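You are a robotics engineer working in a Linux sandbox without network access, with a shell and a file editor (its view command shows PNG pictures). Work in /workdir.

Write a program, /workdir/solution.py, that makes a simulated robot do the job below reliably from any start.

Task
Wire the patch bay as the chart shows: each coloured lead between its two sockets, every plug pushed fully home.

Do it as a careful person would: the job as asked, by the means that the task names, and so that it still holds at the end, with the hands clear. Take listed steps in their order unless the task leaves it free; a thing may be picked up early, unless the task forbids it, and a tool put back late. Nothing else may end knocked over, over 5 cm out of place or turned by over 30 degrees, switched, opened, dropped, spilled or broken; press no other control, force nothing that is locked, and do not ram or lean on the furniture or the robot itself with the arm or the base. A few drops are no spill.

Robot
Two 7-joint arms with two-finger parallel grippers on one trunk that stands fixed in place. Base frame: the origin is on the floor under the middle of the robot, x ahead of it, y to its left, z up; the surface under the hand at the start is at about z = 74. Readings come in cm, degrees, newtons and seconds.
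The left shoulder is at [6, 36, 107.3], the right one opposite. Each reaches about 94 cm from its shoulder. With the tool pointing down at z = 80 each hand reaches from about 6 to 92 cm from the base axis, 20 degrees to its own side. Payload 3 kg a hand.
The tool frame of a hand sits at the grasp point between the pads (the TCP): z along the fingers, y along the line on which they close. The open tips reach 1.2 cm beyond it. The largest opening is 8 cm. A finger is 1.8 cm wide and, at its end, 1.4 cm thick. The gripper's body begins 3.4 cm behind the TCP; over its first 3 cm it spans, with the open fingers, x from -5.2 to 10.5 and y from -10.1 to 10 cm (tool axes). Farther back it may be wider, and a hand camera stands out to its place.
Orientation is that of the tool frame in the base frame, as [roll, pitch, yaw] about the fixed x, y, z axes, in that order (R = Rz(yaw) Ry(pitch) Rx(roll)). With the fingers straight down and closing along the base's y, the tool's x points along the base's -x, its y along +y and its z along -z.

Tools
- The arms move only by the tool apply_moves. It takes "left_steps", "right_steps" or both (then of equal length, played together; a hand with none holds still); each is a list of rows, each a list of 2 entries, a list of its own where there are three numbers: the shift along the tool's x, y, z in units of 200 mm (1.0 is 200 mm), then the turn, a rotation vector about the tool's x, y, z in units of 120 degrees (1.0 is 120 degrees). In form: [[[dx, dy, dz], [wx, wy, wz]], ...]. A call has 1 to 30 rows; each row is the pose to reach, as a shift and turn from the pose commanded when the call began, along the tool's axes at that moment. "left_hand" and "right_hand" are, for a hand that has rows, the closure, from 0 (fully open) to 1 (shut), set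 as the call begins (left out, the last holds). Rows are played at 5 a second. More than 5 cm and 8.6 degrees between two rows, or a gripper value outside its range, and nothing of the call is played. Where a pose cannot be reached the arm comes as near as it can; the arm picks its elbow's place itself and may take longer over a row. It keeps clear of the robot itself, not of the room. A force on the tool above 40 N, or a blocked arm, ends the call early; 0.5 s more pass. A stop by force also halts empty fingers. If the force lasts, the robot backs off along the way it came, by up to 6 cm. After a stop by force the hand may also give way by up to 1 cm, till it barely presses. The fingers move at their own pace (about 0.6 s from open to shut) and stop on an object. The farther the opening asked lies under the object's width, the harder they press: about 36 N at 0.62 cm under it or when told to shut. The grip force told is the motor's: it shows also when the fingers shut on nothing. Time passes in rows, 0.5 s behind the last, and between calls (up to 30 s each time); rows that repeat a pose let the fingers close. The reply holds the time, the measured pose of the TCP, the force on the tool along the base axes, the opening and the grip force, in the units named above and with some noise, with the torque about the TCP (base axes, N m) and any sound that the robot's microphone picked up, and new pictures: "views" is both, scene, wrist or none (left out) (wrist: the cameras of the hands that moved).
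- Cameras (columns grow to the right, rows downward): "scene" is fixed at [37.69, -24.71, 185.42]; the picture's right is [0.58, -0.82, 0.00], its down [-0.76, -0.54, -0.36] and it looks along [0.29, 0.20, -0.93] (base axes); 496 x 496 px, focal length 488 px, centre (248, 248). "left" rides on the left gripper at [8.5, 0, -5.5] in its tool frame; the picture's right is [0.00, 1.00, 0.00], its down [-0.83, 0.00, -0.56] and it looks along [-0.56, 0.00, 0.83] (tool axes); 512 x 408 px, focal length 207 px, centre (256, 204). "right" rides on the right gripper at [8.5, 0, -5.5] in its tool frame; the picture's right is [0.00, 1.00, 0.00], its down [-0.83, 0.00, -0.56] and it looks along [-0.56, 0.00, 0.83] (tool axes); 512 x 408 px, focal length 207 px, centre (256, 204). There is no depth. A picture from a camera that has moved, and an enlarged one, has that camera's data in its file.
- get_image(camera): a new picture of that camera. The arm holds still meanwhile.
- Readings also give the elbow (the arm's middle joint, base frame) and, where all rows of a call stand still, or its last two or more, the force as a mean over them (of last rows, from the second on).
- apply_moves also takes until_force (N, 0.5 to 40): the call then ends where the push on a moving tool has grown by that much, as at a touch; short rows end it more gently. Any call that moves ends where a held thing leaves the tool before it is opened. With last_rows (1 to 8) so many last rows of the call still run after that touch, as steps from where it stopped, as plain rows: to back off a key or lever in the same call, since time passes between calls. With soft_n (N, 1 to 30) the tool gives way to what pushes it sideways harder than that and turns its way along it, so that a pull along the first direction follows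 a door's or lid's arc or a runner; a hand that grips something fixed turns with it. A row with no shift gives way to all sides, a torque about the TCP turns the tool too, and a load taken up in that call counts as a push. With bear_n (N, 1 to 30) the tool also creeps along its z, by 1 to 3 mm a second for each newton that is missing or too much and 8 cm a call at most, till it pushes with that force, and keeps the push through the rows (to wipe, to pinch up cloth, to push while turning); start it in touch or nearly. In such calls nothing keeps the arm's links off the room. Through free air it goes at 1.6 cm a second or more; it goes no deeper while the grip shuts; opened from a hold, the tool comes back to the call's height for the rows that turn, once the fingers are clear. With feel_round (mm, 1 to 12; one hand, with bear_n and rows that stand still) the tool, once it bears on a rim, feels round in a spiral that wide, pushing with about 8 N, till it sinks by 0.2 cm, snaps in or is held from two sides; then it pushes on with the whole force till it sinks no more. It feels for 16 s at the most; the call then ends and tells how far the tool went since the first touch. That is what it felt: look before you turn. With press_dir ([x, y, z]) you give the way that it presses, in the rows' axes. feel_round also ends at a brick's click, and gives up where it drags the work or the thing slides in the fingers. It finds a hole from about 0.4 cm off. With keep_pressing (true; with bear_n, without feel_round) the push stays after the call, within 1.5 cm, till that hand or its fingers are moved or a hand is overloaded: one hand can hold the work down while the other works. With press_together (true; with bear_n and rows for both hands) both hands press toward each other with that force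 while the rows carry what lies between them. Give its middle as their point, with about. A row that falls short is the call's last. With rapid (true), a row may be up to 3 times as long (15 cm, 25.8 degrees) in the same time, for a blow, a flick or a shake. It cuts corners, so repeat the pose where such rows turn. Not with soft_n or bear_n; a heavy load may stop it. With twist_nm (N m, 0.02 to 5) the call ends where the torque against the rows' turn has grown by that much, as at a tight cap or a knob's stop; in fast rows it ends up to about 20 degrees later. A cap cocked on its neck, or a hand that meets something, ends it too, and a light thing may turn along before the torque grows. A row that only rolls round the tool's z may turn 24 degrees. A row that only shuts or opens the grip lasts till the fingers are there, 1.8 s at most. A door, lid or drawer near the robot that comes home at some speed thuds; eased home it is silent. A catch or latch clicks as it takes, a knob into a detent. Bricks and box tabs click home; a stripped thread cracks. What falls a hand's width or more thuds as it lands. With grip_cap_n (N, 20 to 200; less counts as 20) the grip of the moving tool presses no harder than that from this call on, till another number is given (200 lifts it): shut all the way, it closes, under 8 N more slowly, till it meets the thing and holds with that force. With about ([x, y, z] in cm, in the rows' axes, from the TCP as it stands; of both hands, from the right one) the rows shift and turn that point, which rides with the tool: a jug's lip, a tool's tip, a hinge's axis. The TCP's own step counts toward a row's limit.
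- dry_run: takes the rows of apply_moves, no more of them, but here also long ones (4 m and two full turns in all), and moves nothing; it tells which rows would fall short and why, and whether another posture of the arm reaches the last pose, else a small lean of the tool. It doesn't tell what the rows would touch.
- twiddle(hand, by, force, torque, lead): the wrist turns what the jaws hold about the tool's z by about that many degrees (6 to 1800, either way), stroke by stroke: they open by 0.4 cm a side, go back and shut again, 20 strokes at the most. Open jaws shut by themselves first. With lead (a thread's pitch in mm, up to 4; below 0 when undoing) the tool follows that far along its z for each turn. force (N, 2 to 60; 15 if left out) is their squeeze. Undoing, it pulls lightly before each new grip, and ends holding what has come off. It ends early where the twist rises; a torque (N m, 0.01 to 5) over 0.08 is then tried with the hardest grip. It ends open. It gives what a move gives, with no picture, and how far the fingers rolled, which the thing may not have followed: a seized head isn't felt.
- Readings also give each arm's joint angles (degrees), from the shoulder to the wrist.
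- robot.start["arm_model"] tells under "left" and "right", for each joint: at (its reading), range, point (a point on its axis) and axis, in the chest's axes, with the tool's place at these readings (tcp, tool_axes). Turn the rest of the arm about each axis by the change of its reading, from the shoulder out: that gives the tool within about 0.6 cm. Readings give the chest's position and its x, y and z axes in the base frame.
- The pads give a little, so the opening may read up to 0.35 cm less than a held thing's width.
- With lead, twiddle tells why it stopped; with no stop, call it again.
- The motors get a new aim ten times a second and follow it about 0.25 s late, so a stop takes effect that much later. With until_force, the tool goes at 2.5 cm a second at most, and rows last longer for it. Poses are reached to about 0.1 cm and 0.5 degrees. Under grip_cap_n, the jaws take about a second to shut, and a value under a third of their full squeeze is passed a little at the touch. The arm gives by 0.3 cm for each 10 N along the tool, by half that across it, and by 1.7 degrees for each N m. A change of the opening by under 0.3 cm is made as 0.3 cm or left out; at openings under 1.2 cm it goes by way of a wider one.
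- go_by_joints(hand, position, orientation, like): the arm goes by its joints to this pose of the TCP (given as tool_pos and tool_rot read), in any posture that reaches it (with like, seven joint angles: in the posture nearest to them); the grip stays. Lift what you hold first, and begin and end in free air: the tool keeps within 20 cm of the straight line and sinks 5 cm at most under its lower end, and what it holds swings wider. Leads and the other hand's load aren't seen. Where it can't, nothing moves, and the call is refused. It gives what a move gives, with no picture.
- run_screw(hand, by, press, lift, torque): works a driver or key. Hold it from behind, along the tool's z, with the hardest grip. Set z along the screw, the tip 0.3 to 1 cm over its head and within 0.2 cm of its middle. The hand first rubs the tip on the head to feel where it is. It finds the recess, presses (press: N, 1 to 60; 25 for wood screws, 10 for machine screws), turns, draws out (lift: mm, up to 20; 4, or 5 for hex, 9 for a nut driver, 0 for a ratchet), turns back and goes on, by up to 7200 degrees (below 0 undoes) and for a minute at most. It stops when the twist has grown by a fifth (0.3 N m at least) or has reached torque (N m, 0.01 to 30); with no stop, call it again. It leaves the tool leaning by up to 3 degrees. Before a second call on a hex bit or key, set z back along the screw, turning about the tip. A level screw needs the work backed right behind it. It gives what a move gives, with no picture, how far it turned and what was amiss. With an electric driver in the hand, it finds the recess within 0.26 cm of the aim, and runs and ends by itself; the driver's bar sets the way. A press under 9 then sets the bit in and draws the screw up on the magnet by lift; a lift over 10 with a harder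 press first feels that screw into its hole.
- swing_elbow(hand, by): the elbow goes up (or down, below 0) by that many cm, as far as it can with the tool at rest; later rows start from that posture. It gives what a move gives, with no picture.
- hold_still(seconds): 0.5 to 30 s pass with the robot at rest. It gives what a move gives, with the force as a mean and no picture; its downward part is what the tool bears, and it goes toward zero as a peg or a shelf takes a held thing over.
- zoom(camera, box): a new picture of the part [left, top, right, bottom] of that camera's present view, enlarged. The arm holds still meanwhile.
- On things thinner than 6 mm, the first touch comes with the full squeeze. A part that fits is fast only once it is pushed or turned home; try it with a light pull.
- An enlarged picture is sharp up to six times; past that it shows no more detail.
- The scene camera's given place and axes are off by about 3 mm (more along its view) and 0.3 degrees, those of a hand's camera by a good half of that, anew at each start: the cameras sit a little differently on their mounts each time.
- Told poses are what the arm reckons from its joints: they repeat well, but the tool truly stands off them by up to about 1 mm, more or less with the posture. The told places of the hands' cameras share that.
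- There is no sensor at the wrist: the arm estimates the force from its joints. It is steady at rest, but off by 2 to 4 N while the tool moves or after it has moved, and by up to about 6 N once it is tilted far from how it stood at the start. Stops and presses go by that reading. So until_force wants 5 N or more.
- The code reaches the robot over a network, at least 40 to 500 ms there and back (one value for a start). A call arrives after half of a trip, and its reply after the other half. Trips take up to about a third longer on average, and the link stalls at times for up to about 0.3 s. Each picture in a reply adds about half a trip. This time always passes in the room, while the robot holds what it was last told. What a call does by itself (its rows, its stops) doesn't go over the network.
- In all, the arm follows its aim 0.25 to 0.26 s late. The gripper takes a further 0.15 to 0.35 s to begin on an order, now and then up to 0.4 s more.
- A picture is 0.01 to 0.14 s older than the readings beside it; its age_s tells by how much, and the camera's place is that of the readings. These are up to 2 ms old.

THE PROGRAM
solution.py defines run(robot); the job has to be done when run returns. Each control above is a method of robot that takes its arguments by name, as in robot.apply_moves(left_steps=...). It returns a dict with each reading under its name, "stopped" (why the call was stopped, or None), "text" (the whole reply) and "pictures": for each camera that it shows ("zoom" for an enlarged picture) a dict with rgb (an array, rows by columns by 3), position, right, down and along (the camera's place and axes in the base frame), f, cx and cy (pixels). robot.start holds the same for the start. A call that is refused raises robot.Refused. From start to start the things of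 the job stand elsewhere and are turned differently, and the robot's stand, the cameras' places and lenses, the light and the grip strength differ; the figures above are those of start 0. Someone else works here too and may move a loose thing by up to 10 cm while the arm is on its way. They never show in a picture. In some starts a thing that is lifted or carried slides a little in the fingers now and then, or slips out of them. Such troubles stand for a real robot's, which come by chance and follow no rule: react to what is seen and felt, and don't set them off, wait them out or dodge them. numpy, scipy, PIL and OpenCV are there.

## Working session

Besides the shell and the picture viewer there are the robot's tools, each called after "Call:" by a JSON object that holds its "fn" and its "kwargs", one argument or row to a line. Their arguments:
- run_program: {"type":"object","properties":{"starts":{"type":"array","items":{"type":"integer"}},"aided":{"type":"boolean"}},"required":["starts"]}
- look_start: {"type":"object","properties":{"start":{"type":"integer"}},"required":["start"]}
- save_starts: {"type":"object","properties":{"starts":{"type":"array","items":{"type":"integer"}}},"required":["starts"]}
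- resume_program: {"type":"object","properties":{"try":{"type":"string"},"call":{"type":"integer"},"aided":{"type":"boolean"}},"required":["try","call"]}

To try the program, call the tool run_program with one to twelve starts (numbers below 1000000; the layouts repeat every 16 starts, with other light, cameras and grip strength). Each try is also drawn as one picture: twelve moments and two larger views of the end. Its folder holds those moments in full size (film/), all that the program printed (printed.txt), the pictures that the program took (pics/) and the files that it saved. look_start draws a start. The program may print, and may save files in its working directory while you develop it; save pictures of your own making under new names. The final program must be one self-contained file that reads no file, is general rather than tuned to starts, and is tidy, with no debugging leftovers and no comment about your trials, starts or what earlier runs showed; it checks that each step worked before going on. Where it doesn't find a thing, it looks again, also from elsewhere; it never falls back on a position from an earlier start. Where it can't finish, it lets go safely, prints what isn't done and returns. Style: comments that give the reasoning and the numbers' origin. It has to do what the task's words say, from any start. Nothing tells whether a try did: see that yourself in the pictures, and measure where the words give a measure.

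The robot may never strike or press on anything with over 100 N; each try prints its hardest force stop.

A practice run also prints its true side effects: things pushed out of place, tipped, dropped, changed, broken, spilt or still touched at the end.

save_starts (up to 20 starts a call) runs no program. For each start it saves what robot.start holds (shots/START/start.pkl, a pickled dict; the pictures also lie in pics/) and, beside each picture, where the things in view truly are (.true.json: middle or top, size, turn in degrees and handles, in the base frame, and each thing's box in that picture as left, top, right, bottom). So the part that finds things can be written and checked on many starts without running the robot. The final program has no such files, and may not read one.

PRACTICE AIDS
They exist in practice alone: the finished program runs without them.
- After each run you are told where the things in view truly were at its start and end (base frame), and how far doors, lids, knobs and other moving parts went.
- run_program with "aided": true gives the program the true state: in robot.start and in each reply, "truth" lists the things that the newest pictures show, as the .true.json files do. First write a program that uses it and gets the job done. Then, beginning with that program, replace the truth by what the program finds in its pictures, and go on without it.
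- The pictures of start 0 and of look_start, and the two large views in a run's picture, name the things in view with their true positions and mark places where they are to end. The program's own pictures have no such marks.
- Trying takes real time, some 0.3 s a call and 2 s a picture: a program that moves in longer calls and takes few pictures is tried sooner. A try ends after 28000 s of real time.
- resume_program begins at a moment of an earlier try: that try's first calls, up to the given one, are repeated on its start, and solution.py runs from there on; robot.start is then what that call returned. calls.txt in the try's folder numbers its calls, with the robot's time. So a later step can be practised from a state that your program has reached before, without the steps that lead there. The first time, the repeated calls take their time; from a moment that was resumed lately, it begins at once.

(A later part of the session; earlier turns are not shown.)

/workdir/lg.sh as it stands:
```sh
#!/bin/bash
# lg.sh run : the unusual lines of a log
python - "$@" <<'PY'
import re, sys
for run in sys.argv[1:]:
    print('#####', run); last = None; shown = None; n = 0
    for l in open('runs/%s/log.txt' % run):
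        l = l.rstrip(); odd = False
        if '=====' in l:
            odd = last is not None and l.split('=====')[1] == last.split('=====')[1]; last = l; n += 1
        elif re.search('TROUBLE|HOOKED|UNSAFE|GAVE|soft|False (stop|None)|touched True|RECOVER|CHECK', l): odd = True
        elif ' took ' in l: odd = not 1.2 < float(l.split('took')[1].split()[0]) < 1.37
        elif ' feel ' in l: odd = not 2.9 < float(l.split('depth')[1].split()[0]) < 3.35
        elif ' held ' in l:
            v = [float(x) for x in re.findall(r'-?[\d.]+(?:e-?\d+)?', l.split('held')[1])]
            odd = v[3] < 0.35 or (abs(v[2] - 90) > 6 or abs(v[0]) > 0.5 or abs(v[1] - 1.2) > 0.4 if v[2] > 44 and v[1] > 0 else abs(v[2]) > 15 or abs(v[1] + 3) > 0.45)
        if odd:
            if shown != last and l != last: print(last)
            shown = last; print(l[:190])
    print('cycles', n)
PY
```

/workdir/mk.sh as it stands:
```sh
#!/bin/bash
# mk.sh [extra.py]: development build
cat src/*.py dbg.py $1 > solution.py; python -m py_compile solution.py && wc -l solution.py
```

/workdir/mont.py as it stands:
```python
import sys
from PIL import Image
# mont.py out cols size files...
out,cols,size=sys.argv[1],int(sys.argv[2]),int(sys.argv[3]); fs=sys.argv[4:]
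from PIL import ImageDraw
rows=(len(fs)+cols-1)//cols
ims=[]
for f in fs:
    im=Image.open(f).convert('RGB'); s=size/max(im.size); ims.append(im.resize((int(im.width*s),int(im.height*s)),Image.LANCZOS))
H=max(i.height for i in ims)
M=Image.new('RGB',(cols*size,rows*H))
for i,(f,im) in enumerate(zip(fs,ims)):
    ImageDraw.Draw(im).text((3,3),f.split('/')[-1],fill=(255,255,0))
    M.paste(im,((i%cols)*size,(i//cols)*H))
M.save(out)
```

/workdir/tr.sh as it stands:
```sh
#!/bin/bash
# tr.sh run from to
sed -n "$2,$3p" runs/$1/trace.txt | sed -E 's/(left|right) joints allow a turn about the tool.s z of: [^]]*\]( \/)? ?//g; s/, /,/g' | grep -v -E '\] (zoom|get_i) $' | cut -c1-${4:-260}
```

```bash
cd /workdir && sed -n 371,720p src/70_job.py; cat dbg.py res.py t6.py
```

```text
                    + 3 * max(13 - self.bay.gap(spot), 0) + 20 * taut)

        return min(grid(np.arange(NEAR_X, 60, 2), wish[1] + np.arange(-20, 21, 2), [wish[2]]), key=cost)

    def hang(self, hand, colour, plug, view):
        """Lift the lead until it hangs free.

        The bay may stand on the cord.  A level pull would drag it along, but a pull
        straight up at its edge just eases that edge and lets the cord slide out.
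        """
        entry = cord_entry(view, colour, plug, self.bay)
        say('entry', entry)  #DBG
        start = self.arms.pose(hand)
        path = [shifted(start, 2.0 * UP)]
        if entry is not None:
            slack = (entry - plug.centre - (BOOT_END + 1.0) * plug.axis) * [1, 1, 0]
            path = [shifted(start, 0.1 * slack + 2.0 * UP),
                    shifted(start, slack + max(0.7 * np.linalg.norm(slack), 7.0) * UP)]
        top = hand_pose(at_height(path[-1], HANG)[:3], start[3])
        self.arms.move({hand: path + [top]}, step=2.5 if entry is not None else 3.5)

    def bring(self, hand, spot, stage, other_path):
        """Carry the hanging lead round the bay's corner and lower it, so that its far plug
        lands at spot and falls over pointing away from the bay."""
        start = self.arms.pose(hand)
        # The stiff cord comes down about 8 cm behind the fingers.
        over = hand_pose([spot[0] - 8, spot[1], HANG])
        corner = hand_pose([min(start[0], over[0] + 6), start[1], HANG])
        here = self.arms.pose(OTHER[hand])
        self.arms.move({hand: [corner, over, stage], OTHER[hand]: [here, other_path[0], other_path[-1]]},
                       step=3.5, openings={OTHER[hand]: PASS_OPENING})

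    def put_down(self, hand, colour):
        """Lay the held plug on the table in front of the bay, pointing away from it, and leave it."""
        start = self.arms.pose(hand)
        anchor = self.anchor(colour)
        if anchor is None:
            wish = np.array([max(self.bay.origin[0] - 25, NEAR_X + 3), start[1], TABLE])
            spot = self.free_spot(colour, wish, [self.expected[colour]])
        else:
            spot = self.free_spot(colour, np.array([anchor[0] - TETHER, anchor[1], TABLE]))
        # A plug held by its barrel hangs pin down: slanted, it can only fall over one way.
        end_on = self.arms.width(hand) > 1.0
        low = hand_pose(spot + ([5.0, 0, 4.6] if end_on else [0, 0, 2.0]), 0, 40 * end_on)
        self.travel(hand, shifted(low, 6 * UP))
        self.arms.move({hand: [low]}, step=0.5, until_force=8)
        self.arms.grip(hand, PASS_OPENING)
        self.arms.move({hand: [shifted(low, 6 * UP), hand_pose([*low[:2], CRUISE + 3])]})
        self.expected[colour] = spot

    # ---- the handover

    def watch_pose(self, hand, target):
        """From here the hand's camera looks level at a target in the other hand, clear of its body."""
        return hand_pose(target + [0, 14 * SIDE[hand], -1], -90 * SIDE[hand], -45)

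    def measure_hold(self, hand, colour, by_pin):
        """Pose of the plug in this hand (tool axes), as the other hand's camera sees it."""
        pose = self.arms.pose(hand)
        middle = pose[:3] + tool_axes(pose) @ ([-2.0, 0, 2.6] if by_pin else [0, 0, 3.2])
        centre, axis, rating = held_plug(self.arms.look(OTHER[hand], middle, 4.5), colour,
                                         pose[:3], tool_axes(pose), by_pin)
        if rating < 0.22 or self.arms.width(hand) < 0.3:
            raise Trouble(f"the {colour} plug can't be seen in the {hand} hand")
        return centre, axis

    def hand_over(self, giver, colour):
        """Pass the plug to the other hand, which stands watching; gives the pose in which that one shows it."""
        arms, taker = self.arms, OTHER[giver]
        centre, axis = self.measure_hold(giver, colour, True)
        sag = np.degrees(np.arctan2(axis[2], axis[0]))
        if not (-96 < sag < 15 and -4.8 < centre @ axis < -2.2):
            raise Trouble(f"the {colour} plug has shifted in the fingers")
        # The hands lean toward each other by the same angle, with their cameras underneath.
        stage, watch = arms.pose(giver), arms.pose(taker)
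        lean = -45 + sag / 2
        give = hand_pose(stage[:3] + [0, 2 * SIDE[giver], 0], -90 * SIDE[giver], lean)

        def take(short, above):
            pose = hand_pose(give[:3] + tool_axes(give) @ (centre + (BARREL_GRIP - short) * axis),
                             -90 * SIDE[taker], lean)
            return shifted(pose, -above * tool_axes(pose)[:, 0])

        # The taker comes from above, over the cord, once the giver's body has swung out of the way.
        arms.move({giver: [0.3 * stage + 0.7 * give, give],
                   taker: [at_height(watch, take(8, 4)[2] + 1), take(8, 4)]}, openings={taker: PICK_OPENING})
        arms.arrive(giver, give)
        give = arms.pose(giver)
        grasp = take(0, -0.2)
        for opening in (PICK_OPENING, 1.8, 3.5):
            # The last stretch is sideways, so that the fingers' edges comb the cord off the barrel.
            arms.move({taker: [take(3, 2.2), take(0, 2.0), grasp]}, step=1.4, openings={taker: opening})
            arms.arrive(taker, grasp)
            arms.grip(taker, 0)
            say('took', arms.width(taker), arms.now[taker + '_force'], arms.now[giver + '_force'])  #DBG
            SNAP(self, taker)  #DBG
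            # The barrel alone reads 1.3; with the cord pinched beside it, it would squirt out.
            if 1.15 < arms.width(taker) < 1.42:
                break
            arms.grip(taker, 3.5)
            arms.move({taker: [take(0, 2.0), take(3, 2.2)]}, step=1.4)
        else:
            arms.move({taker: [take(8, 4)]})
            raise Trouble(f"the {taker} hand missed the {colour} plug's barrel")
        arms.grip(giver, PASS_OPENING)
        upright = hand_pose(give[:3] + [0, 5 * SIDE[taker], 3])
        arms.move({giver: [shifted(give, -5 * tool_axes(give)[:, 2]), self.watch_pose(giver, upright[:3] - 3.2 * UP)],
                   taker: [grasp, 0.7 * grasp + 0.3 * upright, upright]})
        return upright

    # ---- plugging in

    def insert(self, hand, colour, socket, spiral):
        """Push the plug into the socket and let go; gives whether it found the socket."""
        arms = self.arms
        centre, axis = self.measure_hold(hand, colour, False)
        pitch = np.degrees(np.arctan2(axis[2], axis[0])) - 90
        if abs(pitch) > 15 or centre[2] < 0.3:
            raise Trouble(f"the {colour} plug has shifted in the fingers")
        tip = centre + PIN_TIP * axis

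        def aim(height):
            pose = hand_pose(self.bay.socket(socket) + height * UP, self.bay.yaw, pitch)
            return shifted(pose, -tool_axes(pose) @ tip)

        def depth():
            pose = arms.pose(hand)
            return self.bay.socket(socket)[2] - (pose[:3] + tool_axes(pose) @ tip)[2]

        def check_hold():
            if arms.width(hand) < 1.0:
                raise Trouble(f"the {colour} plug has slipped out of the fingers")

        self.travel(hand, aim(7.0))
        if not self.track_bay(arms.look(hand)):
            arms.move({hand: [aim(13.0)]})
            if not self.track_bay(arms.look(hand)):
                raise Trouble("the bay can't be made out")
        arms.move({hand: [aim(max(-depth(), 5.0)), aim(0.7)]}, step=1.6)
        arms.arrive(hand, aim(0.7))
        check_hold()
        before = arms.pose(hand)  #DBG
        reply = arms.play({hand: [arms.pose(hand)] * 3}, bear_n=PUSH, feel_round=spiral, press_dir=axis.tolist())
        say('feel', (arms.pose(hand) - before), 'depth', round(depth(), 2), 'snap' in reply['text'], str(reply['stopped'])[:60], arms.width(hand))  #DBG
        check_hold()
        if "snap" not in reply["text"] and depth() > 0.5:
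            # It is in, but binds: push on with a yielding hand, which lets the socket steer.
            reply = arms.play({hand: [arms.pose(hand)] * 10}, bear_n=30, soft_n=2)
            say('soft', (arms.pose(hand) - before), 'depth', round(depth(), 2), 'snap' in reply['text'], arms.width(hand))  #DBG
            check_hold()
        if "snap" not in reply["text"] and depth() < 1.8:
            arms.move({hand: [shifted(arms.pose(hand), 3 * UP)]}, step=2.0)
            self.rise(hand)
            return False
        self.seated[socket] = colour
        self.let_go(hand)
        if "snap" not in reply["text"]:
            self.press_home(hand, socket)
        return True

    def let_go(self, hand):
        # 2.5 cm frees the barrel and keeps the fingers off the plugs next to it.
        self.arms.grip(hand, 2.5)
        self.rise(hand)

    def take_seated(self, hand, socket):
        """Close the fingers on the barrel of a plug that stands in its socket; gives whether it is there."""
        arms = self.arms
        self.travel(hand, hand_pose(self.bay.socket(socket) + 15 * UP, self.bay.yaw), 2.5)
        self.track_bay(arms.look(hand))
        pose = hand_pose(self.bay.socket(socket) + (BARREL_HALF - BARREL_GRIP + 0.2) * UP, self.bay.yaw)
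        arms.move({hand: [shifted(pose, 10 * UP), shifted(pose, 4 * UP)]}, step=1.6)
        arms.move({hand: [pose]}, step=0.5, until_force=15)
        arms.grip(hand, 0)
        say('RECOVER seated grip', arms.pose(hand) - pose, arms.width(hand))  #DBG
        return arms.width(hand) > 1.1

    def press_home(self, hand, socket):
        """Take a plug that stands in its socket afresh, now in line with it, and push."""
        if self.take_seated(hand, socket):
            reply = self.arms.play({hand: [self.arms.pose(hand)] * 10}, bear_n=30)
            say('RECOVER pressed', 'snap' in reply['text'], self.arms.pose(hand))  #DBG
        else:
            del self.seated[socket]
        self.let_go(hand)

    def nearer_hand(self, socket):
        return min(HANDS, key=lambda hand: self.arms.stretch(hand, self.bay.socket(socket)))

    def seat(self, hand, colour, socket, upright):
        """Plug in what the hand shows to the other one from the upright pose."""
        if self.insert(hand, colour, socket, 5):
            return
        # It may have turned in the fingers on the way, so it is measured once more.
        self.show(hand, upright)
        if not self.insert(hand, colour, socket, 9):
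            raise Trouble(f"the {colour} plug didn't find its socket")

    def show(self, hand, upright):
        other = OTHER[hand]
        watch = self.watch_pose(other, upright[:3] - 3.2 * UP)
        self.arms.move({hand: [upright], other: [shifted(watch, [0, 8 * SIDE[other], 3]), watch]},
                       step=3.5, openings={other: PASS_OPENING})

    # ---- one plug from the table to its socket

    def wire(self, colour, socket):
        arms = self.arms
        giver, plug, view = self.choose_pick(colour, socket)
        taker = OTHER[giver]
        plug = self.pick(giver, colour, plug, view)
        anchor, mouth = self.anchor(colour), self.bay.socket(socket)
        if anchor is not None:
            # The cord ties this plug to the seated one, so the hands meet close to that.
            stage = hand_pose([min(anchor[0], mouth[0]) - 11, (anchor[1] + mouth[1]) / 2, CRUISE - 1])
            watch = self.watch_pose(taker, stage[:3] + [2.2, 0, -1.6])
            start = arms.pose(giver)
            arms.move({giver: [shifted(start, 8 * UP), stage], taker: [arms.pose(taker), watch]},
                      openings={taker: PASS_OPENING})
        else:
            spot = self.free_spot(colour, np.array([mouth[0] - 23, mouth[1], TABLE]))
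            stage = hand_pose([spot[0] + 3, (spot[1] + mouth[1]) / 2, CRUISE - 1])
            watch = self.watch_pose(taker, stage[:3] + [2.2, 0, -1.6])
            say('spot', spot)  #DBG
            self.hang(giver, colour, plug, view)
            self.check_pin(giver, colour)
            self.bring(giver, spot, stage, [shifted(watch, [0, 14 * SIDE[taker], 0]), watch])
            self.expected[colour] = spot + [4, 0, 0]
        self.loose[colour] = []
        self.check_pin(giver, colour)
        if arms.stretch(taker, mouth) > REACH:
            self.put_down(giver, colour)
        else:
            self.seat(taker, colour, socket, self.hand_over(giver, colour))

    def check_pin(self, hand, colour):
        if self.arms.width(hand) < 0.3:
            raise Trouble(f"the {colour} plug has slipped out of the fingers")

    def replug(self, colour):
        """A lead's loose end can't be got at: pull its seated plug, which drags that end out,
        and lay it in front of the bay on the way back to the socket."""
        arms = self.arms
        socket = next(socket for socket in self.chart[colour] if socket in self.seated)
        hand = self.nearer_hand(socket)
        there = self.take_seated(hand, socket)
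        del self.seated[socket]
        if not there:
            self.let_go(hand)
            return
        arms.move({hand: [shifted(arms.pose(hand), 4.5 * UP)]}, step=0.5)
        self.rise(hand)
        arms.move({hand: [at_height(arms.pose(hand), HANG)]}, step=2.5)
        spot = self.free_spot(colour, np.array([self.bay.socket(socket)[0] - 22, self.bay.socket(socket)[1], TABLE]))
        # The cord leaves this hold on the camera's side, and hangs some 4 cm out.
        upright = hand_pose([spot[0] + 4, spot[1], CRUISE + 2])
        arms.move({hand: [at_height(upright, HANG)]}, step=3.5)
        self.show(hand, upright)
        self.loose[colour], self.expected[colour] = [], spot
        self.seat(hand, colour, socket, upright)

    def make_safe(self, colour):
        """After a failed step: bring both hands up and apart, and lay down what is held."""
        arms = self.arms
        holding = [hand for hand in HANDS if arms.now[hand + "_grasp_force"] > 5 and arms.width(hand) > 0.2]
        for hand in sorted(HANDS, key=lambda hand: hand in holding[:1]):
            try:
                if hand in holding[1:]:
                    arms.grip(hand, PASS_OPENING)
                pose = arms.pose(hand)
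                if pose[4] < -25:
                    # Leaning toward the other hand: back out the way it came.
                    back = shifted(pose, -5 * tool_axes(pose)[:, 2] * (hand not in holding[:1]))
                    aside = 0 if hand in holding[:1] else 16 * SIDE[hand]
                    arms.move({hand: [back, hand_pose(back[:3] + [0, aside, 0])]})
                elif pose[2] < ARCH and self.bay.gap(pose[:3]) < 0:
                    self.rise(hand)
                elif pose[2] < CRUISE:
                    arms.move({hand: [at_height(pose, CRUISE)]}, step=2.5)
                if hand in holding[:1]:
                    self.put_down(hand, colour)
            except Trouble as trouble:
                say('UNSAFE', trouble)  #DBG
                arms.grip(hand, PASS_OPENING)

    # ---- the whole job

    def open_sockets(self, colour):
        """The front socket comes first: from there the cord hangs clear of the back row."""
        return [socket for socket in sorted(self.chart[colour]) if socket not in self.seated]

    def wire_all(self, queue):
        """Work through the leads; one that is blocked waits until the others are out of its way."""
        for _ in range(3 * 2 * len(queue) + 4):
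            queue = [colour for colour in queue if self.open_sockets(colour)]
            if not queue:
                return
            colour = queue[0]
            say('=====', colour, self.open_sockets(colour)[0])  #DBG
            try:
                self.park()
                try:
                    self.wire(colour, self.open_sockets(colour)[0])
                except Blocked as trouble:
                    say('TROUBLE', trouble)  #DBG
                    if self.anchor(colour) is not None:
                        self.park()
                        self.replug(colour)
                    else:
                        queue = queue[1:] + [colour]
            except Trouble as trouble:
                say('TROUBLE', trouble)  #DBG
                self.make_safe(colour)

    def inspect(self):
        """Look along the panel from four places; gives the sockets whose plugs aren't seen fully home."""
        self.park()
        sights = []
        for places in ((24, 8), (8, 24)):
            poses = {}
            for hand, aside in zip(HANDS, places):
                eye = self.bay.world([-23 + 0.2 * aside, aside * SIDE[hand]]) + 16 * UP
                poses[hand] = hand_pose(eye, bearing(self.bay.origin - eye), -35)
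            self.arms.move({hand: [pose] for hand, pose in poses.items()}, openings={hand: 8 for hand in HANDS})
            for hand in HANDS:
                view = self.arms.look(hand, self.bay.origin + 2 * UP, 13)
                if self.track_bay(view):
                    sights.append((view, self.bay))
        gaps = {socket: seat_gap(sights, colour, socket) for socket, colour in self.seated.items()}
        say('CHECK', len(sights), {s: (round(float(g), 2), round(float(r), 1)) for s, (g, r) in gaps.items()})  #DBG
        return []

    def run(self):
        self.survey()
        order = self.order()
        say('order', order)  #DBG
        self.wire_all(order)
        self.inspect()
        HOOK(self, None)  #DBG
        self.park()


def run(robot):
    Job(robot).run()

import pickle
np.set_printoptions(precision=2, suppress=True, linewidth=200)
CLOCK = [0, 0.0]
def say(*a):
    with open('log.txt', 'a') as f: print('[%d %.0fs]' % tuple(CLOCK), *a, file=f)
def TRACE(arms, name, arguments, reply):
    CLOCK[:] = CLOCK[0] + 1, arms.now['time']
    with open('trace.txt', 'a') as f:
        line = '[%d %.1fs] %s' % (*CLOCK, name[:5])
        for h in HANDS:
            if h + '_steps' in arguments or arguments.get('hand') == h:
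                line += ' | %s %s w%.2f F%s J%s' % (h[0], arms.pose(h).round(1).tolist(), arms.width(h), np.round(arms.now[h + '_force']).astype(int).tolist(), np.round(arms.now[h + '_joint angles']).astype(int).tolist())
        extra = [l for l in reply['text'].split('\n') if l and not l.startswith(('left_', 'right_', 'chest', 'time'))]
        print(line, ' / '.join(extra)[:200] if name not in ('zoom', 'get_image') else '', file=f)
    for key, p in reply.get('pictures', {}).items():
        cv2.imwrite('c%03d_%s.jpg' % (CLOCK[0], key), p['rgb'][..., ::-1], [1, 92])
        pickle.dump({'pic': {k: v for k, v in p.items() if k != 'rgb'}, 'pose': {h: arms.pose(h) for h in HANDS}, 'err': arms.camera_error, 'camera': arguments.get('camera')}, open('c%03d.pkl' % CLOCK[0], 'wb'))
def SNAP(job, hand):
    if job.arms.width(hand) > 1.37 or job.arms.width(hand) < 1.2:
        job.arms.look(hand); job.arms.look(OTHER[hand])
def SNAP2(job, hand):
    job.arms.look(hand)
def HOOK(job, colour):
    pickle.dump((job.bay.pose, job.marks, job.seated), open('final.pkl', 'wb'))
    say('END', len(job.seated))

def revive(robot, run, bay=None):
    """A Job for a resumed try."""
    from PIL import Image
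    d = '/workdir/runs/' + run + '/'
    job = Job.__new__(Job); arms = job.arms = Arms.__new__(Arms)
    arms.robot = robot; arms.now = dict(robot.start); arms.yaw = {h: 0.0 for h in HANDS}
    arms.first_view, arms.first_pose = {}, {}
    for h, n in (('left', 2), ('right', 3)):
        s = pickle.load(open(d + 'c%03d.pkl' % n, 'rb')); s['pic']['rgb'] = np.array(Image.open(d + 'c%03d_%s.jpg' % (n, h)))
        arms.first_view[h] = View(s['pic']); arms.first_pose[h] = s['pose'][h]
    arms.camera_error = pickle.load(open(d + 'c011.pkl', 'rb'))['err']
    arms.shoulder = {h: np.array([6, 36 * SIDE[h], 0.]) for h in HANDS}
    s = pickle.load(open(d + 'c011.pkl', 'rb')); s['pic']['rgb'] = np.array(Image.open(d + 'c011_zoom.jpg'))
    view = View(s['pic']).corrected(arms.camera_error['left'])
    job.bay, _ = search_bay(view, Bay([*(s['pose']['left'][:3] + [2, 0, -15]), 0, 0, 0]), ring_marks())
    job.marks = ring_marks() + print_marks(view, job.bay)
    job.chart = {'blue': [(-1, 1), (1, 2)], 'red': [(-1, 2), (1, 1)], 'green': [(-1, 3), (1, 4)], 'purple': [(-1, 4), (1, 6)], 'yellow': [(-1, 5), (1, 3)], 'orange': [(-1, 7), (1, 5)]}
    job.loose = {c: [] for c in job.chart}; job.expected = {}; job.seated = {}; job.shunned = []; job.wanted = None
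    if not all(h + '_tool_pos' in arms.now for h in HANDS): arms.call('hold_still', seconds=0.5)
    return job
import pickle, glob, numpy as np
from PIL import Image
exec(''.join(open(f).read() for f in sorted(glob.glob('src/[123456]*.py'))))
np.set_printoptions(precision=1,suppress=True,linewidth=170)
def say(*a): pass
def cview(run,n):
    s=pickle.load(open(f'runs/{run}/c{n:03d}.pkl','rb')); f=glob.glob(f'runs/{run}/c{n:03d}_*.jpg')[0]
    s['pic']['rgb']=np.array(Image.open(f)); v=View(s['pic'])
    if s['camera']!='scene': v=v.corrected(s['err'][s['camera']])
    v.rgb=s['pic']['rgb']; v.pose=s['pose']
    return v
if __name__=='__main__':
  for run,bx in (('015_start16',Bay([63.1,-3.15,78.9,-3.2,0,0])),('015_start21',Bay([67.5,-8.1,78.9,3.5,0,0]))):
    vs=[cview(run,8),cview(run,9)]
    import json
    j=json.load(open(f'runs/{run}/pics/000_scene.json')); j['rgb']=np.array(Image.open(f'runs/{run}/pics/000_scene.png').convert('RGB')); sc=View(j)
    for v in vs:
      for colour in ('red','green','orange'):
        pts=[]
        for w in (sc,v):
            d=chart_discs(w,DISC_R*w.scale(chart_place(bx)))
            d=[q for q in d if w.paint(colour)[int(q[1]),int(q[0])]>.6]
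            d=sorted(d,key=lambda q:unit(w.ray(q))[2]); pts.append(d)
        if len(pts[0])==len(pts[1])==2:
          for a,b in zip(*pts):
            ra,rb=unit(sc.ray(a)),unit(v.ray(b)); t=np.linalg.lstsq(np.array([ra,-rb]).T,v.eye-sc.eye,rcond=None)[0]
            print(run,colour,bx.local(sc.eye+t[0]*ra))
```

```bash
cd /workdir && ./mk.sh
```

```text
1501 solution.py
```

Call:
{"fn": "run_program", "kwargs": {
  "starts": [51,49]
}}

```text
start 51: the program ran to its end; ended at 730 s after 356 calls; force stops 0; side effects: none; picture: runs/024_start51/film.png
truly, at the start (base frame, cm): red patch lead middle [57.2, 24.5, 74.7]; red plug middle [46.3, 20.2, 74.7], turned 120.0 degrees; red plug middle [48.6, 16.7, 74.7], turned 121.0 degrees; blue patch lead middle [57.5, -29.2, 74.3]; blue plug middle [46.7, -30.9, 74.7], turned 24.0 degrees; blue plug middle [48.2, -34.9, 74.7], turned 103.0 degrees; yellow patch lead middle [73.6, -24.6, 74.3]; yellow plug middle [64.0, -22.5, 74.7], turned -18.0 degrees; yellow plug middle [63.9, -26.7, 74.7], turned 62.0 degrees; green patch lead middle [78.9, 36.0, 74.3]; green plug middle [68.9, 42.0, 74.7], turned 48.0 degrees; green plug middle [67.4, 38.1, 74.7], turned -99.0 degrees; orange patch lead middle [75.1, -37.4, 74.3]; orange plug middle [64.8, -31.9, 74.7], turned 32.0 degrees; orange plug middle [63.6, -35.9, 74.7], turned 59.0 degrees; purple patch lead middle [68.8, 21.6, 74.3]
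truly, at the end (base frame, cm): red patch lead middle [62.7, 10.7, 82.1]; red plug middle [59.4, 4.8, 79.5], turned 5.0 degrees; red plug middle [67.4, 8.8, 79.5], turned 131.0 degrees; blue patch lead middle [60.0, 3.9, 81.5]; blue plug middle [59.4, 8.9, 79.5], turned -4.0 degrees; blue plug middle [67.4, 4.7, 79.5], turned 44.0 degrees; yellow patch lead middle [60.4, -6.1, 84.3]; yellow plug middle [59.2, -7.5, 79.5], turned -11.0 degrees; yellow plug middle [67.3, 0.6, 79.5], turned 34.0 degrees; green patch lead middle [58.5, -4.6, 85.7]; green plug middle [67.2, -3.4, 79.5], turned -57.0 degrees; green plug middle [59.3, 0.7, 79.6], turned -3.0 degrees; orange patch lead middle [58.5, -8.2, 84.9]; orange plug middle [67.2, -7.5, 79.5], turned -43.0 degrees; orange plug middle [59.1, -15.7, 79.5], turned -9.0 degrees; purple patch lead middle [59.3, -10.8, 82.4]

start 49: the program ran to its end; ended at 823 s after 431 calls; force stops 0; side effects: patch bay was pushed out of place; picture: runs/024_start49/film.png
truly, at the start (base frame, cm): red patch lead middle [81.1, 26.4, 74.3]; red plug middle [70.5, 27.5, 74.7], turned -82.0 degrees; red plug middle [70.6, 23.3, 74.7], turned -76.0 degrees; blue patch lead middle [57.9, -35.1, 74.3]; blue plug middle [46.7, -31.4, 74.7], turned -76.0 degrees; blue plug middle [47.5, -35.5, 74.7], turned 95.0 degrees; yellow patch lead middle [56.2, -24.1, 74.3]; yellow plug middle [46.3, -17.9, 74.7], turned 45.0 degrees; yellow plug middle [44.7, -21.8, 74.7], turned 48.0 degrees; green patch lead middle [79.0, 40.9, 74.3]; green plug middle [67.9, 37.0, 74.7], turned 98.0 degrees; green plug middle [70.1, 33.4, 74.7], turned -48.0 degrees; orange patch lead middle [75.1, -28.1, 74.3]; orange plug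 middle [63.7, -30.9, 74.7], turned 89.0 degrees; orange plug middle [65.5, -34.7, 74.7], turned 63.0 degrees; purple patch lead middle [65.3, 13.2, 74.3]
truly, at the end (base frame, cm): red patch lead middle [81.1, 26.4, 74.3]; red plug middle [70.5, 27.5, 74.7], turned -82.0 degrees; red plug middle [70.6, 23.3, 74.7], turned -76.0 degrees; blue patch lead middle [60.4, -39.8, 74.3]; blue plug middle [52.3, -47.5, 74.7], turned -7.0 degrees; blue plug middle [53.9, -47.8, 74.7], turned 144.0 degrees; yellow patch lead middle [61.3, -29.5, 74.3]; yellow plug middle [55.1, -39.6, 74.7], turned -34.0 degrees; green patch lead middle [79.0, 40.9, 74.3]; green plug middle [67.9, 37.0, 74.7], turned 98.0 degrees; green plug middle [70.1, 33.4, 74.7], turned -48.0 degrees; orange patch lead middle [75.1, -28.1, 74.3]; orange plug middle [63.7, -30.9, 74.7], turned 81.0 degrees; orange plug middle [65.5, -34.7, 74.7], turned 47.0 degrees; purple patch lead middle [39.7, -39.4, 76.0]; purple plug middle [47.4, -41.3, 79.6], turned 72.0 degrees
```

```bash
cd /workdir && ./lg.sh 024_start51 024_start49 | cut -c1-220; head -30 runs/024_start49/log.txt | cut -c1-220
```

```text
##### 024_start51
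[68 134s] ===== yellow (-1, 5)
[76 148s] grip [ 61.36 -30.16  75.32  14.9    0.    -4.  ] 1.59 2.1 touched True 76.05
[76 148s] TROUBLE something is in the way of the yellow plug
[77 151s] ===== yellow (-1, 5)
[156 314s] ===== red (1, 1)
[172 345s] held [-0.37  1.21 96.55] [0.67]
[235 475s] ===== orange (-1, 7)
[258 526s] feel [ 0.08 -0.06 -3.71 -0.1   1.   -0.6 ] depth 2.95 False stopped in row 3 (left hand): it sank and bears again, or is 1.32
[259 529s] soft [ 0.07 -0.1  -4.27  0.    0.2  -1.5 ] depth 3.51 True 1.34
[291 594s] ===== green (-1, 3)
[314 645s] feel [ 0.02 -0.07 -3.4   0.    0.3   0.9 ] depth 2.68 False stopped in row 3 (right hand): it sank and bears again, or i 1.3
[315 647s] soft [ 0.01 -0.09 -3.86  0.1  -1.3   0.2 ] depth 3.14 True 1.3
[320 658s] ===== green (1, 4)
[354 723s] CHECK 4 {(-1, 1): (0.05, 5.0), (1, 2): (0.13, 2.3), (-1, 5): (0.05, 4.4), (1, 3): (0.03, 2.6), (-1, 2): (0.05, 4.8), (1, 1): (0.0, 2.9), (-1, 4): (0.05, 4.3), (1, 6): (0.0, 3.5), 
cycles 13
##### 024_start49
[14 18s] ===== purple (-1, 4)
[24 41s] TROUBLE stopped in row 11 (left hand): the held thing left the tool; the commanded pose is now the measured one
[25 42s] ===== purple (-1, 4)
[34 60s] TROUBLE stopped in row 11 (left hand): the held thing left the tool; the commanded pose is now the measured one
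[35 61s] ===== purple (-1, 4)
[48 86s] TROUBLE stopped in row 11 (left hand): the held thing left the tool; the commanded pose is now the measured one
[49 87s] ===== purple (-1, 4)
[58 104s] TROUBLE stopped in row 9 (left hand): the held thing left the tool; the commanded pose is now the measured one
[58 104s] ===== purple (-1, 4)
[67 122s] TROUBLE stopped in row 6 (left hand): the held thing left the tool; the commanded pose is now the measured one
[68 123s] ===== purple (-1, 4)
[77 140s] TROUBLE stopped in row 5 (left hand): the held thing left the tool; the commanded pose is now the measured one
[78 142s] ===== purple (-1, 4)
[87 157s] TROUBLE stopped in row 5 (left hand): the held thing left the tool; the commanded pose is now the measured one
[88 159s] ===== purple (-1, 4)
[93 166s] TROUBLE the purple plug is not where it was
[94 169s] ===== purple (-1, 4)
[103 184s] TROUBLE stopped in row 6 (left hand): the held thing left the tool; the commanded pose is now the measured one
[104 186s] ===== purple (-1, 4)
[113 202s] TROUBLE stopped in row 6 (left hand): the held thing left the tool; the commanded pose is now the measured one
[114 204s] ===== purple (-1, 4)
[123 220s] TROUBLE stopped in row 6 (left hand): the held thing left the tool; the commanded pose is now the measured one
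[124 221s] ===== purple (-1, 4)
[133 237s] TROUBLE stopped in row 6 (left hand): the held thing left the tool; the commanded pose is now the measured one
[134 238s] ===== purple (-1, 4)
[143 255s] TROUBLE stopped in row 6 (left hand): the held thing left the tool; the commanded pose is now the measured one
[144 256s] ===== purple (-1, 4)
[152 272s] TROUBLE stopped in row 6 (left hand): the held thing left the tool; the commanded pose is now the measured one
[153 274s] ===== purple (-1, 4)
[162 290s] TROUBLE stopped in row 6 (left hand): the held thing left the tool; the commanded pose is now the measured one
[163 292s] ===== purple (-1, 4)
[172 307s] TROUBLE stopped in row 6 (left hand): the held thing left the tool; the commanded pose is now the measured one
[173 309s] ===== purple (-1, 4)
[181 324s] TROUBLE stopped in row 5 (left hand): the held thing left the tool; the commanded pose is now the measured one
[182 326s] ===== purple (-1, 4)
[191 342s] TROUBLE stopped in row 5 (left hand): the held thing left the tool; the commanded pose is now the measured one
[192 343s] ===== purple (-1, 4)
[200 358s] TROUBLE stopped in row 5 (left hand): the held thing left the tool; the commanded pose is now the measured one
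[201 360s] ===== purple (-1, 4)
[210 376s] TROUBLE stopped in row 6 (left hand): the held thing left the tool; the commanded pose is now the measured one
[211 378s] ===== purple (-1, 4)
[220 395s] TROUBLE stopped in row 6 (left hand): the held thing left the tool; the commanded pose is now the measured one
[221 397s] ===== purple (-1, 4)
[230 414s] TROUBLE stopped in row 6 (left hand): the held thing left the tool; the commanded pose is now the measured one
[231 416s] ===== purple (-1, 4)
[240 433s] TROUBLE stopped in row 7 (left hand): the held thing left the tool; the commanded pose is now the measured one
[241 434s] ===== purple (-1, 4)
[250 451s] TROUBLE stopped in row 6 (left hand): the held thing left the tool; the commanded pose is now the measured one
[251 452s] ===== purple (-1, 4)
[261 471s] TROUBLE stopped in row 1 (left hand): the held thing left the tool; the commanded pose is now the measured one
[262 472s] ===== purple (-1, 4)
[275 497s] TROUBLE stopped in row 12 (left hand): the held thing left the tool; the commanded pose is now the measured one
[276 498s] ===== purple (-1, 4)
[285 516s] TROUBLE stopped in row 11 (left hand): the held thing left the tool; the commanded pose is now the measured one
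[286 517s] ===== purple (-1, 4)
[295 536s] TROUBLE stopped in row 11 (left hand): the held thing left the tool; the commanded pose is now the measured one
[296 537s] ===== purple (-1, 4)
[305 553s] TROUBLE stopped in row 8 (left hand): the held thing left the tool; the commanded pose is now the measured one
[305 553s] ===== purple (-1, 4)
[312 567s] TROUBLE the purple plug is not where it was
[313 570s] ===== purple (-1, 4)
[322 587s] TROUBLE stopped in row 8 (left hand): the held thing left the tool; the commanded pose is now the measured one
[322 587s] ===== purple (-1, 4)
[331 608s] TROUBLE stopped in row 8 (right hand): the held thing left the tool; the commanded pose is now the measured one
[331 608s] ===== purple (-1, 4)
[340 627s] TROUBLE stopped in row 8 (right hand): the held thing left the tool; the commanded pose is now the measured one
[340 627s] ===== purple (-1, 4)
[349 646s] TROUBLE stopped in row 8 (right hand): the held thing left the tool; the commanded pose is now the measured one
[349 646s] ===== purple (-1, 4)
[356 662s] grip [ 49.02 -49.89  75.32 121.45   0.     0.  ] 0.0 2.1 touched True 75.96
[356 662s] TROUBLE something is in the way of the purple plug
[357 665s] ===== purple (-1, 4)
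[364 682s] grip [ 49.05 -49.89  75.32 121.94   0.     0.  ] 0.0 2.1 touched True 75.94
[364 682s] TROUBLE something is in the way of the purple plug
[365 684s] ===== purple (-1, 4)
[375 706s] TROUBLE the purple plug is not where it was
[376 709s] ===== purple (-1, 4)
[386 729s] TROUBLE the purple plug is not where it was
[387 732s] ===== purple (-1, 4)
[400 757s] TROUBLE the fingers missed the purple plug's pin
[401 760s] ===== purple (-1, 4)
[422 794s] TROUBLE no purple plug was found that the fingers can get at
[429 810s] CHECK 0 {}
cycles 40
[9 13s] calib [(13, [-0.01, 0.01]), (11, [-0.0, -0.01]), (11, [0.0, 0.0]), (14, [-0.0, -0.0]), (14, [0.01, -0.01]), (14, [0.0, 0.01])]
[9 13s] calib {'left': array([-0.12,  0.15,  0.09, -0.03,  0.04, -0.05]), 'right': array([-0.14, -0.09, -0.21, -0.06,  0.18, -0.02])} [64.98 -3.43 78.9   4.88  0.06  0.2 ] 0.03466969251675189
[11 16s] bay [64.96 -3.48 78.95  4.91  0.22  0.28] 14
[14 18s] chart {'blue': [(-1, 1), (1, 2)], 'red': [(-1, 2), (1, 1)], 'green': [(-1, 3), (1, 4)], 'purple': [(-1, 4), (1, 6)], 'yellow': [(-1, 5), (1, 3)], 'orange': [(-1, 7), (1, 5)]} 32
[14 18s] blue [([48.5, -35.3, 190.7], 0.66), ([47.7, -31.2, 190.2], 0.65)]
[14 18s] red [([71.8, 23.3, 182.6], 0.61), ([71.7, 27.5, 181.6], 0.6)]
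[14 18s] green [([68.9, 37.5, 210.7], 0.66), ([71.1, 33.8, 211.3], 0.65)]
[14 18s] purple [([55.4, 17.1, 148.0], 0.68), ([57.7, 20.6, 147.6], 0.67)]
[14 18s] yellow [([47.2, -18.2, 157.8], 0.68), ([45.7, -22.1, 157.3], 0.67)]
[14 18s] orange [([64.6, -30.5, 205.0], 0.63), ([66.3, -34.3, 205.6], 0.59)]
[14 18s] order ['purple', 'red', 'yellow', 'blue', 'orange', 'green']
[14 18s] ===== purple (-1, 4)
[18 28s] found left [([55.4, 17.1, 74.7, 147.7, 0.0], 0.7), ([57.7, 20.6, 74.7, 147.8, 0.0], 0.7)]
[18 28s] costs [(6.4, 'left'), (6.4, 'left'), (8.2, 'right'), (8.6, 'right')]
[20 32s] fixed [ 55.38  17.07  74.7  147.67  -3.44] 0.7
[22 37s] grip [ 52.84  18.68  75.32 -32.33   0.     0.  ] 0.0 2.1 touched False 75.34
[23 39s] width 0.5
[23 39s] spot [38.   -3.82 74.  ]
[23 39s] entry [62.19 12.8  74.2 ]
[24 41s] TROUBLE stopped in row 11 (left hand): the held thing left the tool; the commanded pose is now the measured one
[25 42s] ===== purple (-1, 4)
[28 46s] found left [([58.5, 21.9, 74.7, 152.0, 0.0], 0.69), ([50.3, 16.8, 74.7, 171.4, 0.0], 0.67)]
[28 46s] costs [(6.4, 'left'), (6.4, 'left'), (108.7, 'right'), (7.8, 'right')]
[30 50s] fixed [ 58.37  21.92  74.76 151.46  -4.02] 0.7
[32 55s] grip [ 55.74  23.36  75.32 -28.54   0.     0.  ] 0.0 2.1 touched False 75.37
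[33 57s] width 0.5
[33 57s] spot [38.   -3.82 74.  ]
[33 57s] entry [63.3  12.89 74.2 ]
[34 60s] TROUBLE stopped in row 11 (left hand): the held thing left the tool; the commanded pose is now the measured one
[35 61s] ===== purple (-1, 4)
```

View /workdir/runs/024_start49/film.png

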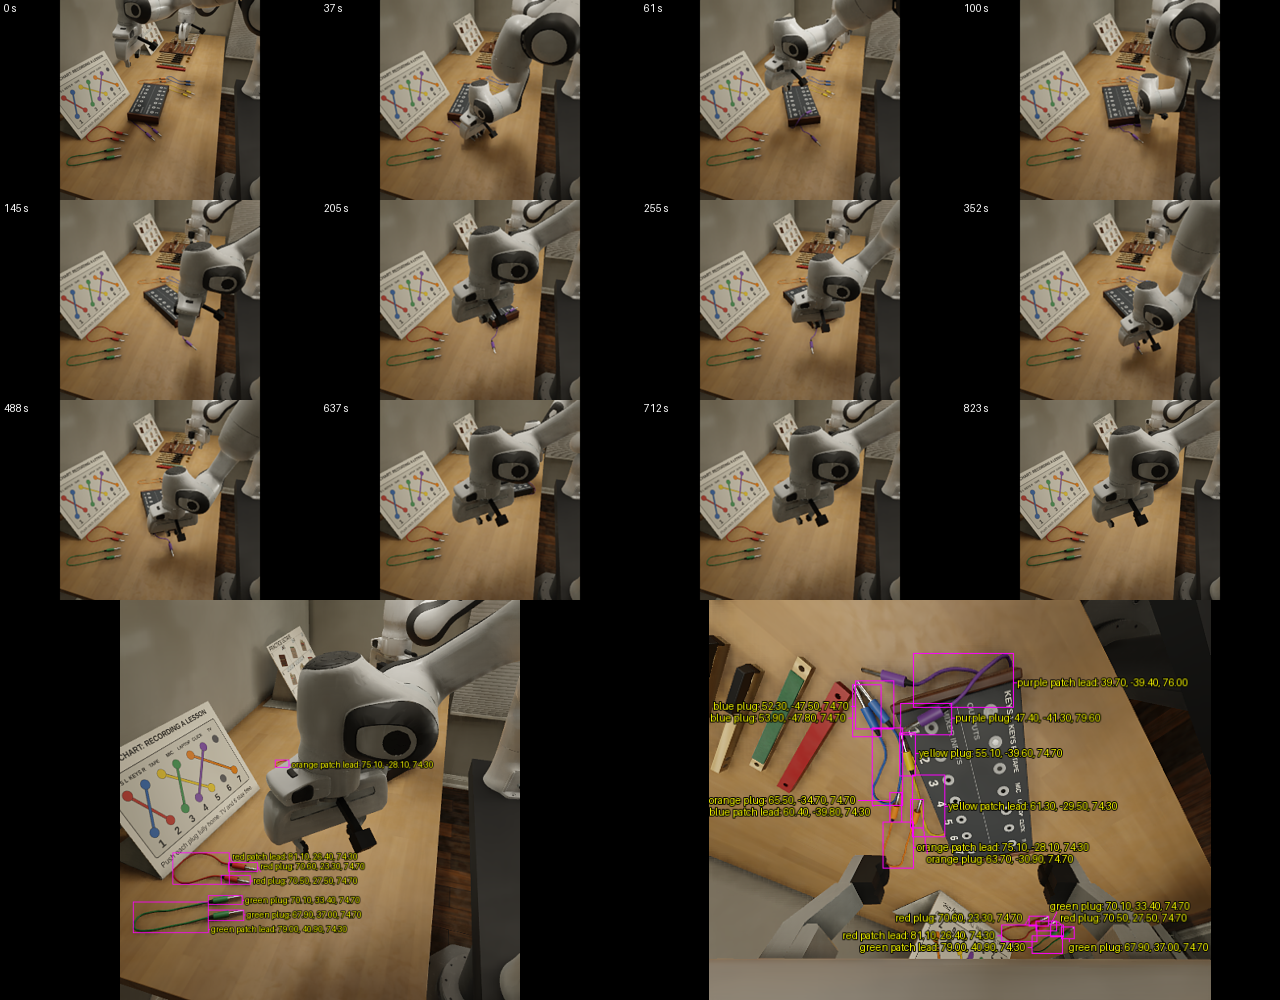

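```bash
cd /workdir && ./tr.sh 024_start49 19 36 300; echo; sed -n 10,24p runs/019_start33/log.txt | cut -c1-200; ./tr.sh 019_start33 19 28 300; ls runs/024_start49 | head -30; python mont.py v/a.png 2 640 runs/024_start49/c018_zoom.jpg runs/024_start49/c028_zoom.jpg runs/024_start49/c040_zoom.jpg runs/019_start33/c018_zoom.jpg
```

```text
[19 31.9s] apply | l [53.9,18.0,85.7,-32.3,0.0,0.1] w2.09 F[-1,0,0] J[-5,17,24,135,-13,30,-2] 
[21 34.0s] apply | l [52.8,18.8,80.5,-32.3,-0.1,0.1] w2.09 F[0,3,1] J[-2,23,20,136,-19,23,2] 
[22 37.3s] apply | l [52.9,18.7,75.3,-32.2,-0.1,0.1] w2.09 F[-1,0,0] J[1,31,15,134,-26,18,6] 
[23 38.6s] apply | l [52.9,18.7,75.4,-32.2,-0.1,0.1] w0.50 F[-1,0,0] J[1,31,15,134,-26,18,6] 
[24 41.3s] apply | l [58.2,15.1,97.1,-32.3,0.0,-0.3] w0.00 F[0,0,2] J[-5,10,28,122,-7,48,-6] heard: thud / stopped in row 11 (left hand): the held thing left the tool; the commanded pose is now the measured one
[25 42.4s] apply | l [58.2,15.2,98.0,-32.3,0.1,-0.2] w0.00 F[-2,0,0] J[-5,10,28,122,-6,50,-6] 
[26 44.4s] go_by | l [46.0,36.0,101.0,-44.7,0.1,-0.1] w0.00 F[0,0,1] J[-13,-22,13,151,6,51,-49] 
[27 46.5s] apply | l [54.4,27.0,96.0,-0.3,0.1,0.2] w2.09 F[0,0,0] J[-14,0,25,137,0,43,10] 
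[29 50.1s] apply | l [56.8,22.8,85.7,-27.9,-0.1,-0.1] w2.09 F[-2,1,0] J[-9,18,23,132,-14,31,-4] 
[31 52.1s] apply | l [55.8,23.3,80.5,-28.4,-0.1,-0.1] w2.09 F[-1,0,0] J[-7,24,19,134,-19,24,-1] 
[32 55.4s] apply | l [55.7,23.4,75.4,-28.8,0.0,-0.1] w2.09 F[0,2,0] J[-3,32,14,131,-23,19,2] 
[33 56.9s] apply | l [55.7,23.4,75.4,-28.8,0.0,-0.1] w0.50 F[0,2,0] J[-3,32,14,131,-23,19,2] 
[34 59.9s] apply | l [59.2,15.2,96.6,-28.8,0.1,0.2] w0.00 F[0,1,0] J[-3,12,25,120,-7,49,-3] stopped in row 11 (left hand): the held thing left the tool; the commanded pose is now the measured one
[35 61.0s] apply | l [59.2,15.1,98.0,-28.8,0.2,0.2] w0.00 F[-2,1,1] J[-3,11,25,120,-6,51,-3] 
[36 63.1s] go_by | l [46.0,36.0,101.0,-45.2,-0.2,-0.1] w0.00 F[0,0,0] J[-11,-22,11,151,5,50,-50] 

[14 17s] orange [([64.8, -30.5, 205.0], 0.55), ([66.6, -34.4, 205.6], 0.52)]
[14 17s] order ('purple', 'red', 'yellow', 'blue', 'orange', 'green')
[14 17s] ===== purple (-1, 4)
[18 26s] found left [([55.5, 17.0, 74.7, 147.9, 0.0], 0.7), ([57.8, 20.6, 74.7, 147.5, 0.0], 0.7)]
[18 26s] costs [(7.6, 'left'), (7.6, 'left'), (9.4, 'right'), (9.9, 'right')]
[20 28s] fixed [ 55.47  17.06  74.7  147.61  -5.14] 0.7
[22 33s] grip [ 52.88  18.7   75.38 -32.39  -5.14   0.  ] 1.9 touched False 75.4
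[23 34s] width 0.52
[23 34s] spot [38.   -3.76 74.  ]
[23 34s] entry [62.22 12.85 74.2 ]
[27 45s] held [  0.72  -4.5  -86.65] [0.36]
[27 45s] TROUBLE the purple plug has shifted in the fingers
[32 57s] ===== purple (-1, 4)
[36 63s] found left [([35.6, 7.3, 74.7, 157.6, 0.0], 0.7)]
[36 63s] costs [(7.6, 'left'), (9.0, 'right')]
[19 28.4s] apply | l [54.0,18.0,85.7,-32.2,-0.1,-0.2] w2.11 F[-1,0,1] J[-5,17,24,135,-14,30,-2] 
[21 30.6s] apply | l [52.9,18.7,78.3,-32.1,-4.8,-0.0] w2.11 F[1,0,2] J[1,26,16,138,-23,13,4] 
[22 32.6s] apply | l [52.9,18.7,75.4,-32.6,-5.3,0.2] w2.11 F[0,-1,1] J[3,31,12,136,-27,10,7] 
[23 33.8s] apply | l [52.9,18.7,75.4,-32.6,-5.3,0.2] w0.52 F[0,-1,1] J[3,31,12,136,-27,10,7] 
[24 38.6s] apply | l [58.1,15.3,120.0,-32.8,-0.3,-0.3] w0.52 F[-1,1,-2] J[-7,-1,29,100,0,80,-11] 
[25 41.7s] apply | l [32.3,3.3,120.1,0.4,0.3,0.0] w0.52 F[-1,2,2] J[-4,-36,41,124,23,86,30] | r [44.2,-33.3,96.9,73.1,-28.4,-0.0] w5.00 F[0,-1,0] J[7,-21,-12,160,38,41,-106] 
[26 44.7s] apply | l [41.0,-3.8,97.0,0.0,0.0,0.2] w0.52 F[-1,0,0] J[-20,12,70,129,-16,48,60] | r [43.2,-17.7,94.4,90.0,-44.7,0.0] w5.00 F[0,1,1] J[25,-10,-10,155,68,45,-130] 
[28 49.0s] apply | r [43.2,-37.3,97.9,0.0,0.0,-0.1] w5.00 F[-1,2,-1] J[-26,-25,25,157,14,47,-13] 
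c002.pkl
c002_left.jpg
c003.pkl
c003_right.jpg
c005.pkl
c005_left.jpg
c006.pkl
c006_right.jpg
c008.pkl
c008_left.jpg
c009.pkl
c009_right.jpg
c011.pkl
c011_zoom.jpg
c013.pkl
c013_zoom.jpg
c014.pkl
c014_zoom.jpg
c018.pkl
c018_zoom.jpg
c020.pkl
c020_zoom.jpg
c028.pkl
c028_zoom.jpg
c030.pkl
c030_zoom.jpg
c038.pkl
c038_zoom.jpg
c040.pkl
c040_zoom.jpg
```

```bash
cd /workdir && python mont.py v/a.png 2 640 runs/024_start49/c018_zoom.jpg runs/024_start49/c028_zoom.jpg runs/024_start49/c038_zoom.jpg runs/024_start49/c052_zoom.jpg; ls runs/024_start49/c05*; sed -n 30,100p runs/024_start49/log.txt | grep -E 'entry|fixed|grip|TROU' | cut -c1-150
```

```text
runs/024_start49/c052.pkl
runs/024_start49/c052_zoom.jpg
runs/024_start49/c054.pkl
runs/024_start49/c054_zoom.jpg
[44 76s] fixed [ 45.37  19.65  74.92 145.23  -8.79] 0.7
[46 82s] grip [ 42.91  21.36  75.32 -34.77   0.     0.  ] 0.0 2.1 touched False 75.32
[47 83s] entry [59.26 12.54 74.2 ]
[48 86s] TROUBLE stopped in row 11 (left hand): the held thing left the tool; the commanded pose is now the measured one
[54 95s] fixed [ 45.54  10.09  74.94 192.52  -8.55] 0.7
[56 100s] grip [42.61  9.44 75.32 12.52  0.    0.  ] 0.0 2.1 touched False 75.41
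[57 101s] entry None
[58 104s] TROUBLE stopped in row 9 (left hand): the held thing left the tool; the commanded pose is now the measured one
[63 113s] fixed [ 41.42  19.76  74.98 124.48  -9.55] 0.7
[65 118s] grip [ 39.73  22.24  75.32 -55.52   0.     0.  ] 0.0 2.1 touched False 75.34
[66 120s] entry None
[67 122s] TROUBLE stopped in row 6 (left hand): the held thing left the tool; the commanded pose is now the measured one
[73 132s] fixed [ 39.47  20.9   74.96 143.43  -9.35] 0.7
[75 137s] grip [ 37.06  22.68  75.32 -36.57   0.     0.  ] 0.0 2.1 touched False 75.28
[76 138s] entry None
[77 140s] TROUBLE stopped in row 5 (left hand): the held thing left the tool; the commanded pose is now the measured one
[83 149s] fixed [ 38.36  20.25  74.82 151.21  -7.5 ] 0.7
[85 154s] grip [ 35.73  21.7   75.32 -28.79   0.     0.  ] 0.0 2.1 touched False 75.33
[86 155s] entry None
[87 157s] TROUBLE stopped in row 5 (left hand): the held thing left the tool; the commanded pose is now the measured one
[93 166s] fixed [ 40.56  21.69  75.15 137.02 -11.6 ] 0.16316709
[93 166s] TROUBLE the purple plug is not where it was
[99 176s] fixed [ 41.8   21.82  74.67 127.44  -2.47] 0.7
[101 182s] grip [ 39.98  24.2   75.32 -52.56   0.     0.  ] 0.0 2.1 touched False 75.3
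[102 183s] entry None
[103 184s] TROUBLE stopped in row 6 (left hand): the held thing left the tool; the commanded pose is now the measured one
[109 194s] fixed [ 44.58  22.21  74.64 109.15  -1.55] 0.7
[111 199s] grip [ 43.6   25.05  75.32 -70.85   0.     0.  ] 0.0 2.1 touched False 75.36
[112 200s] entry None
```

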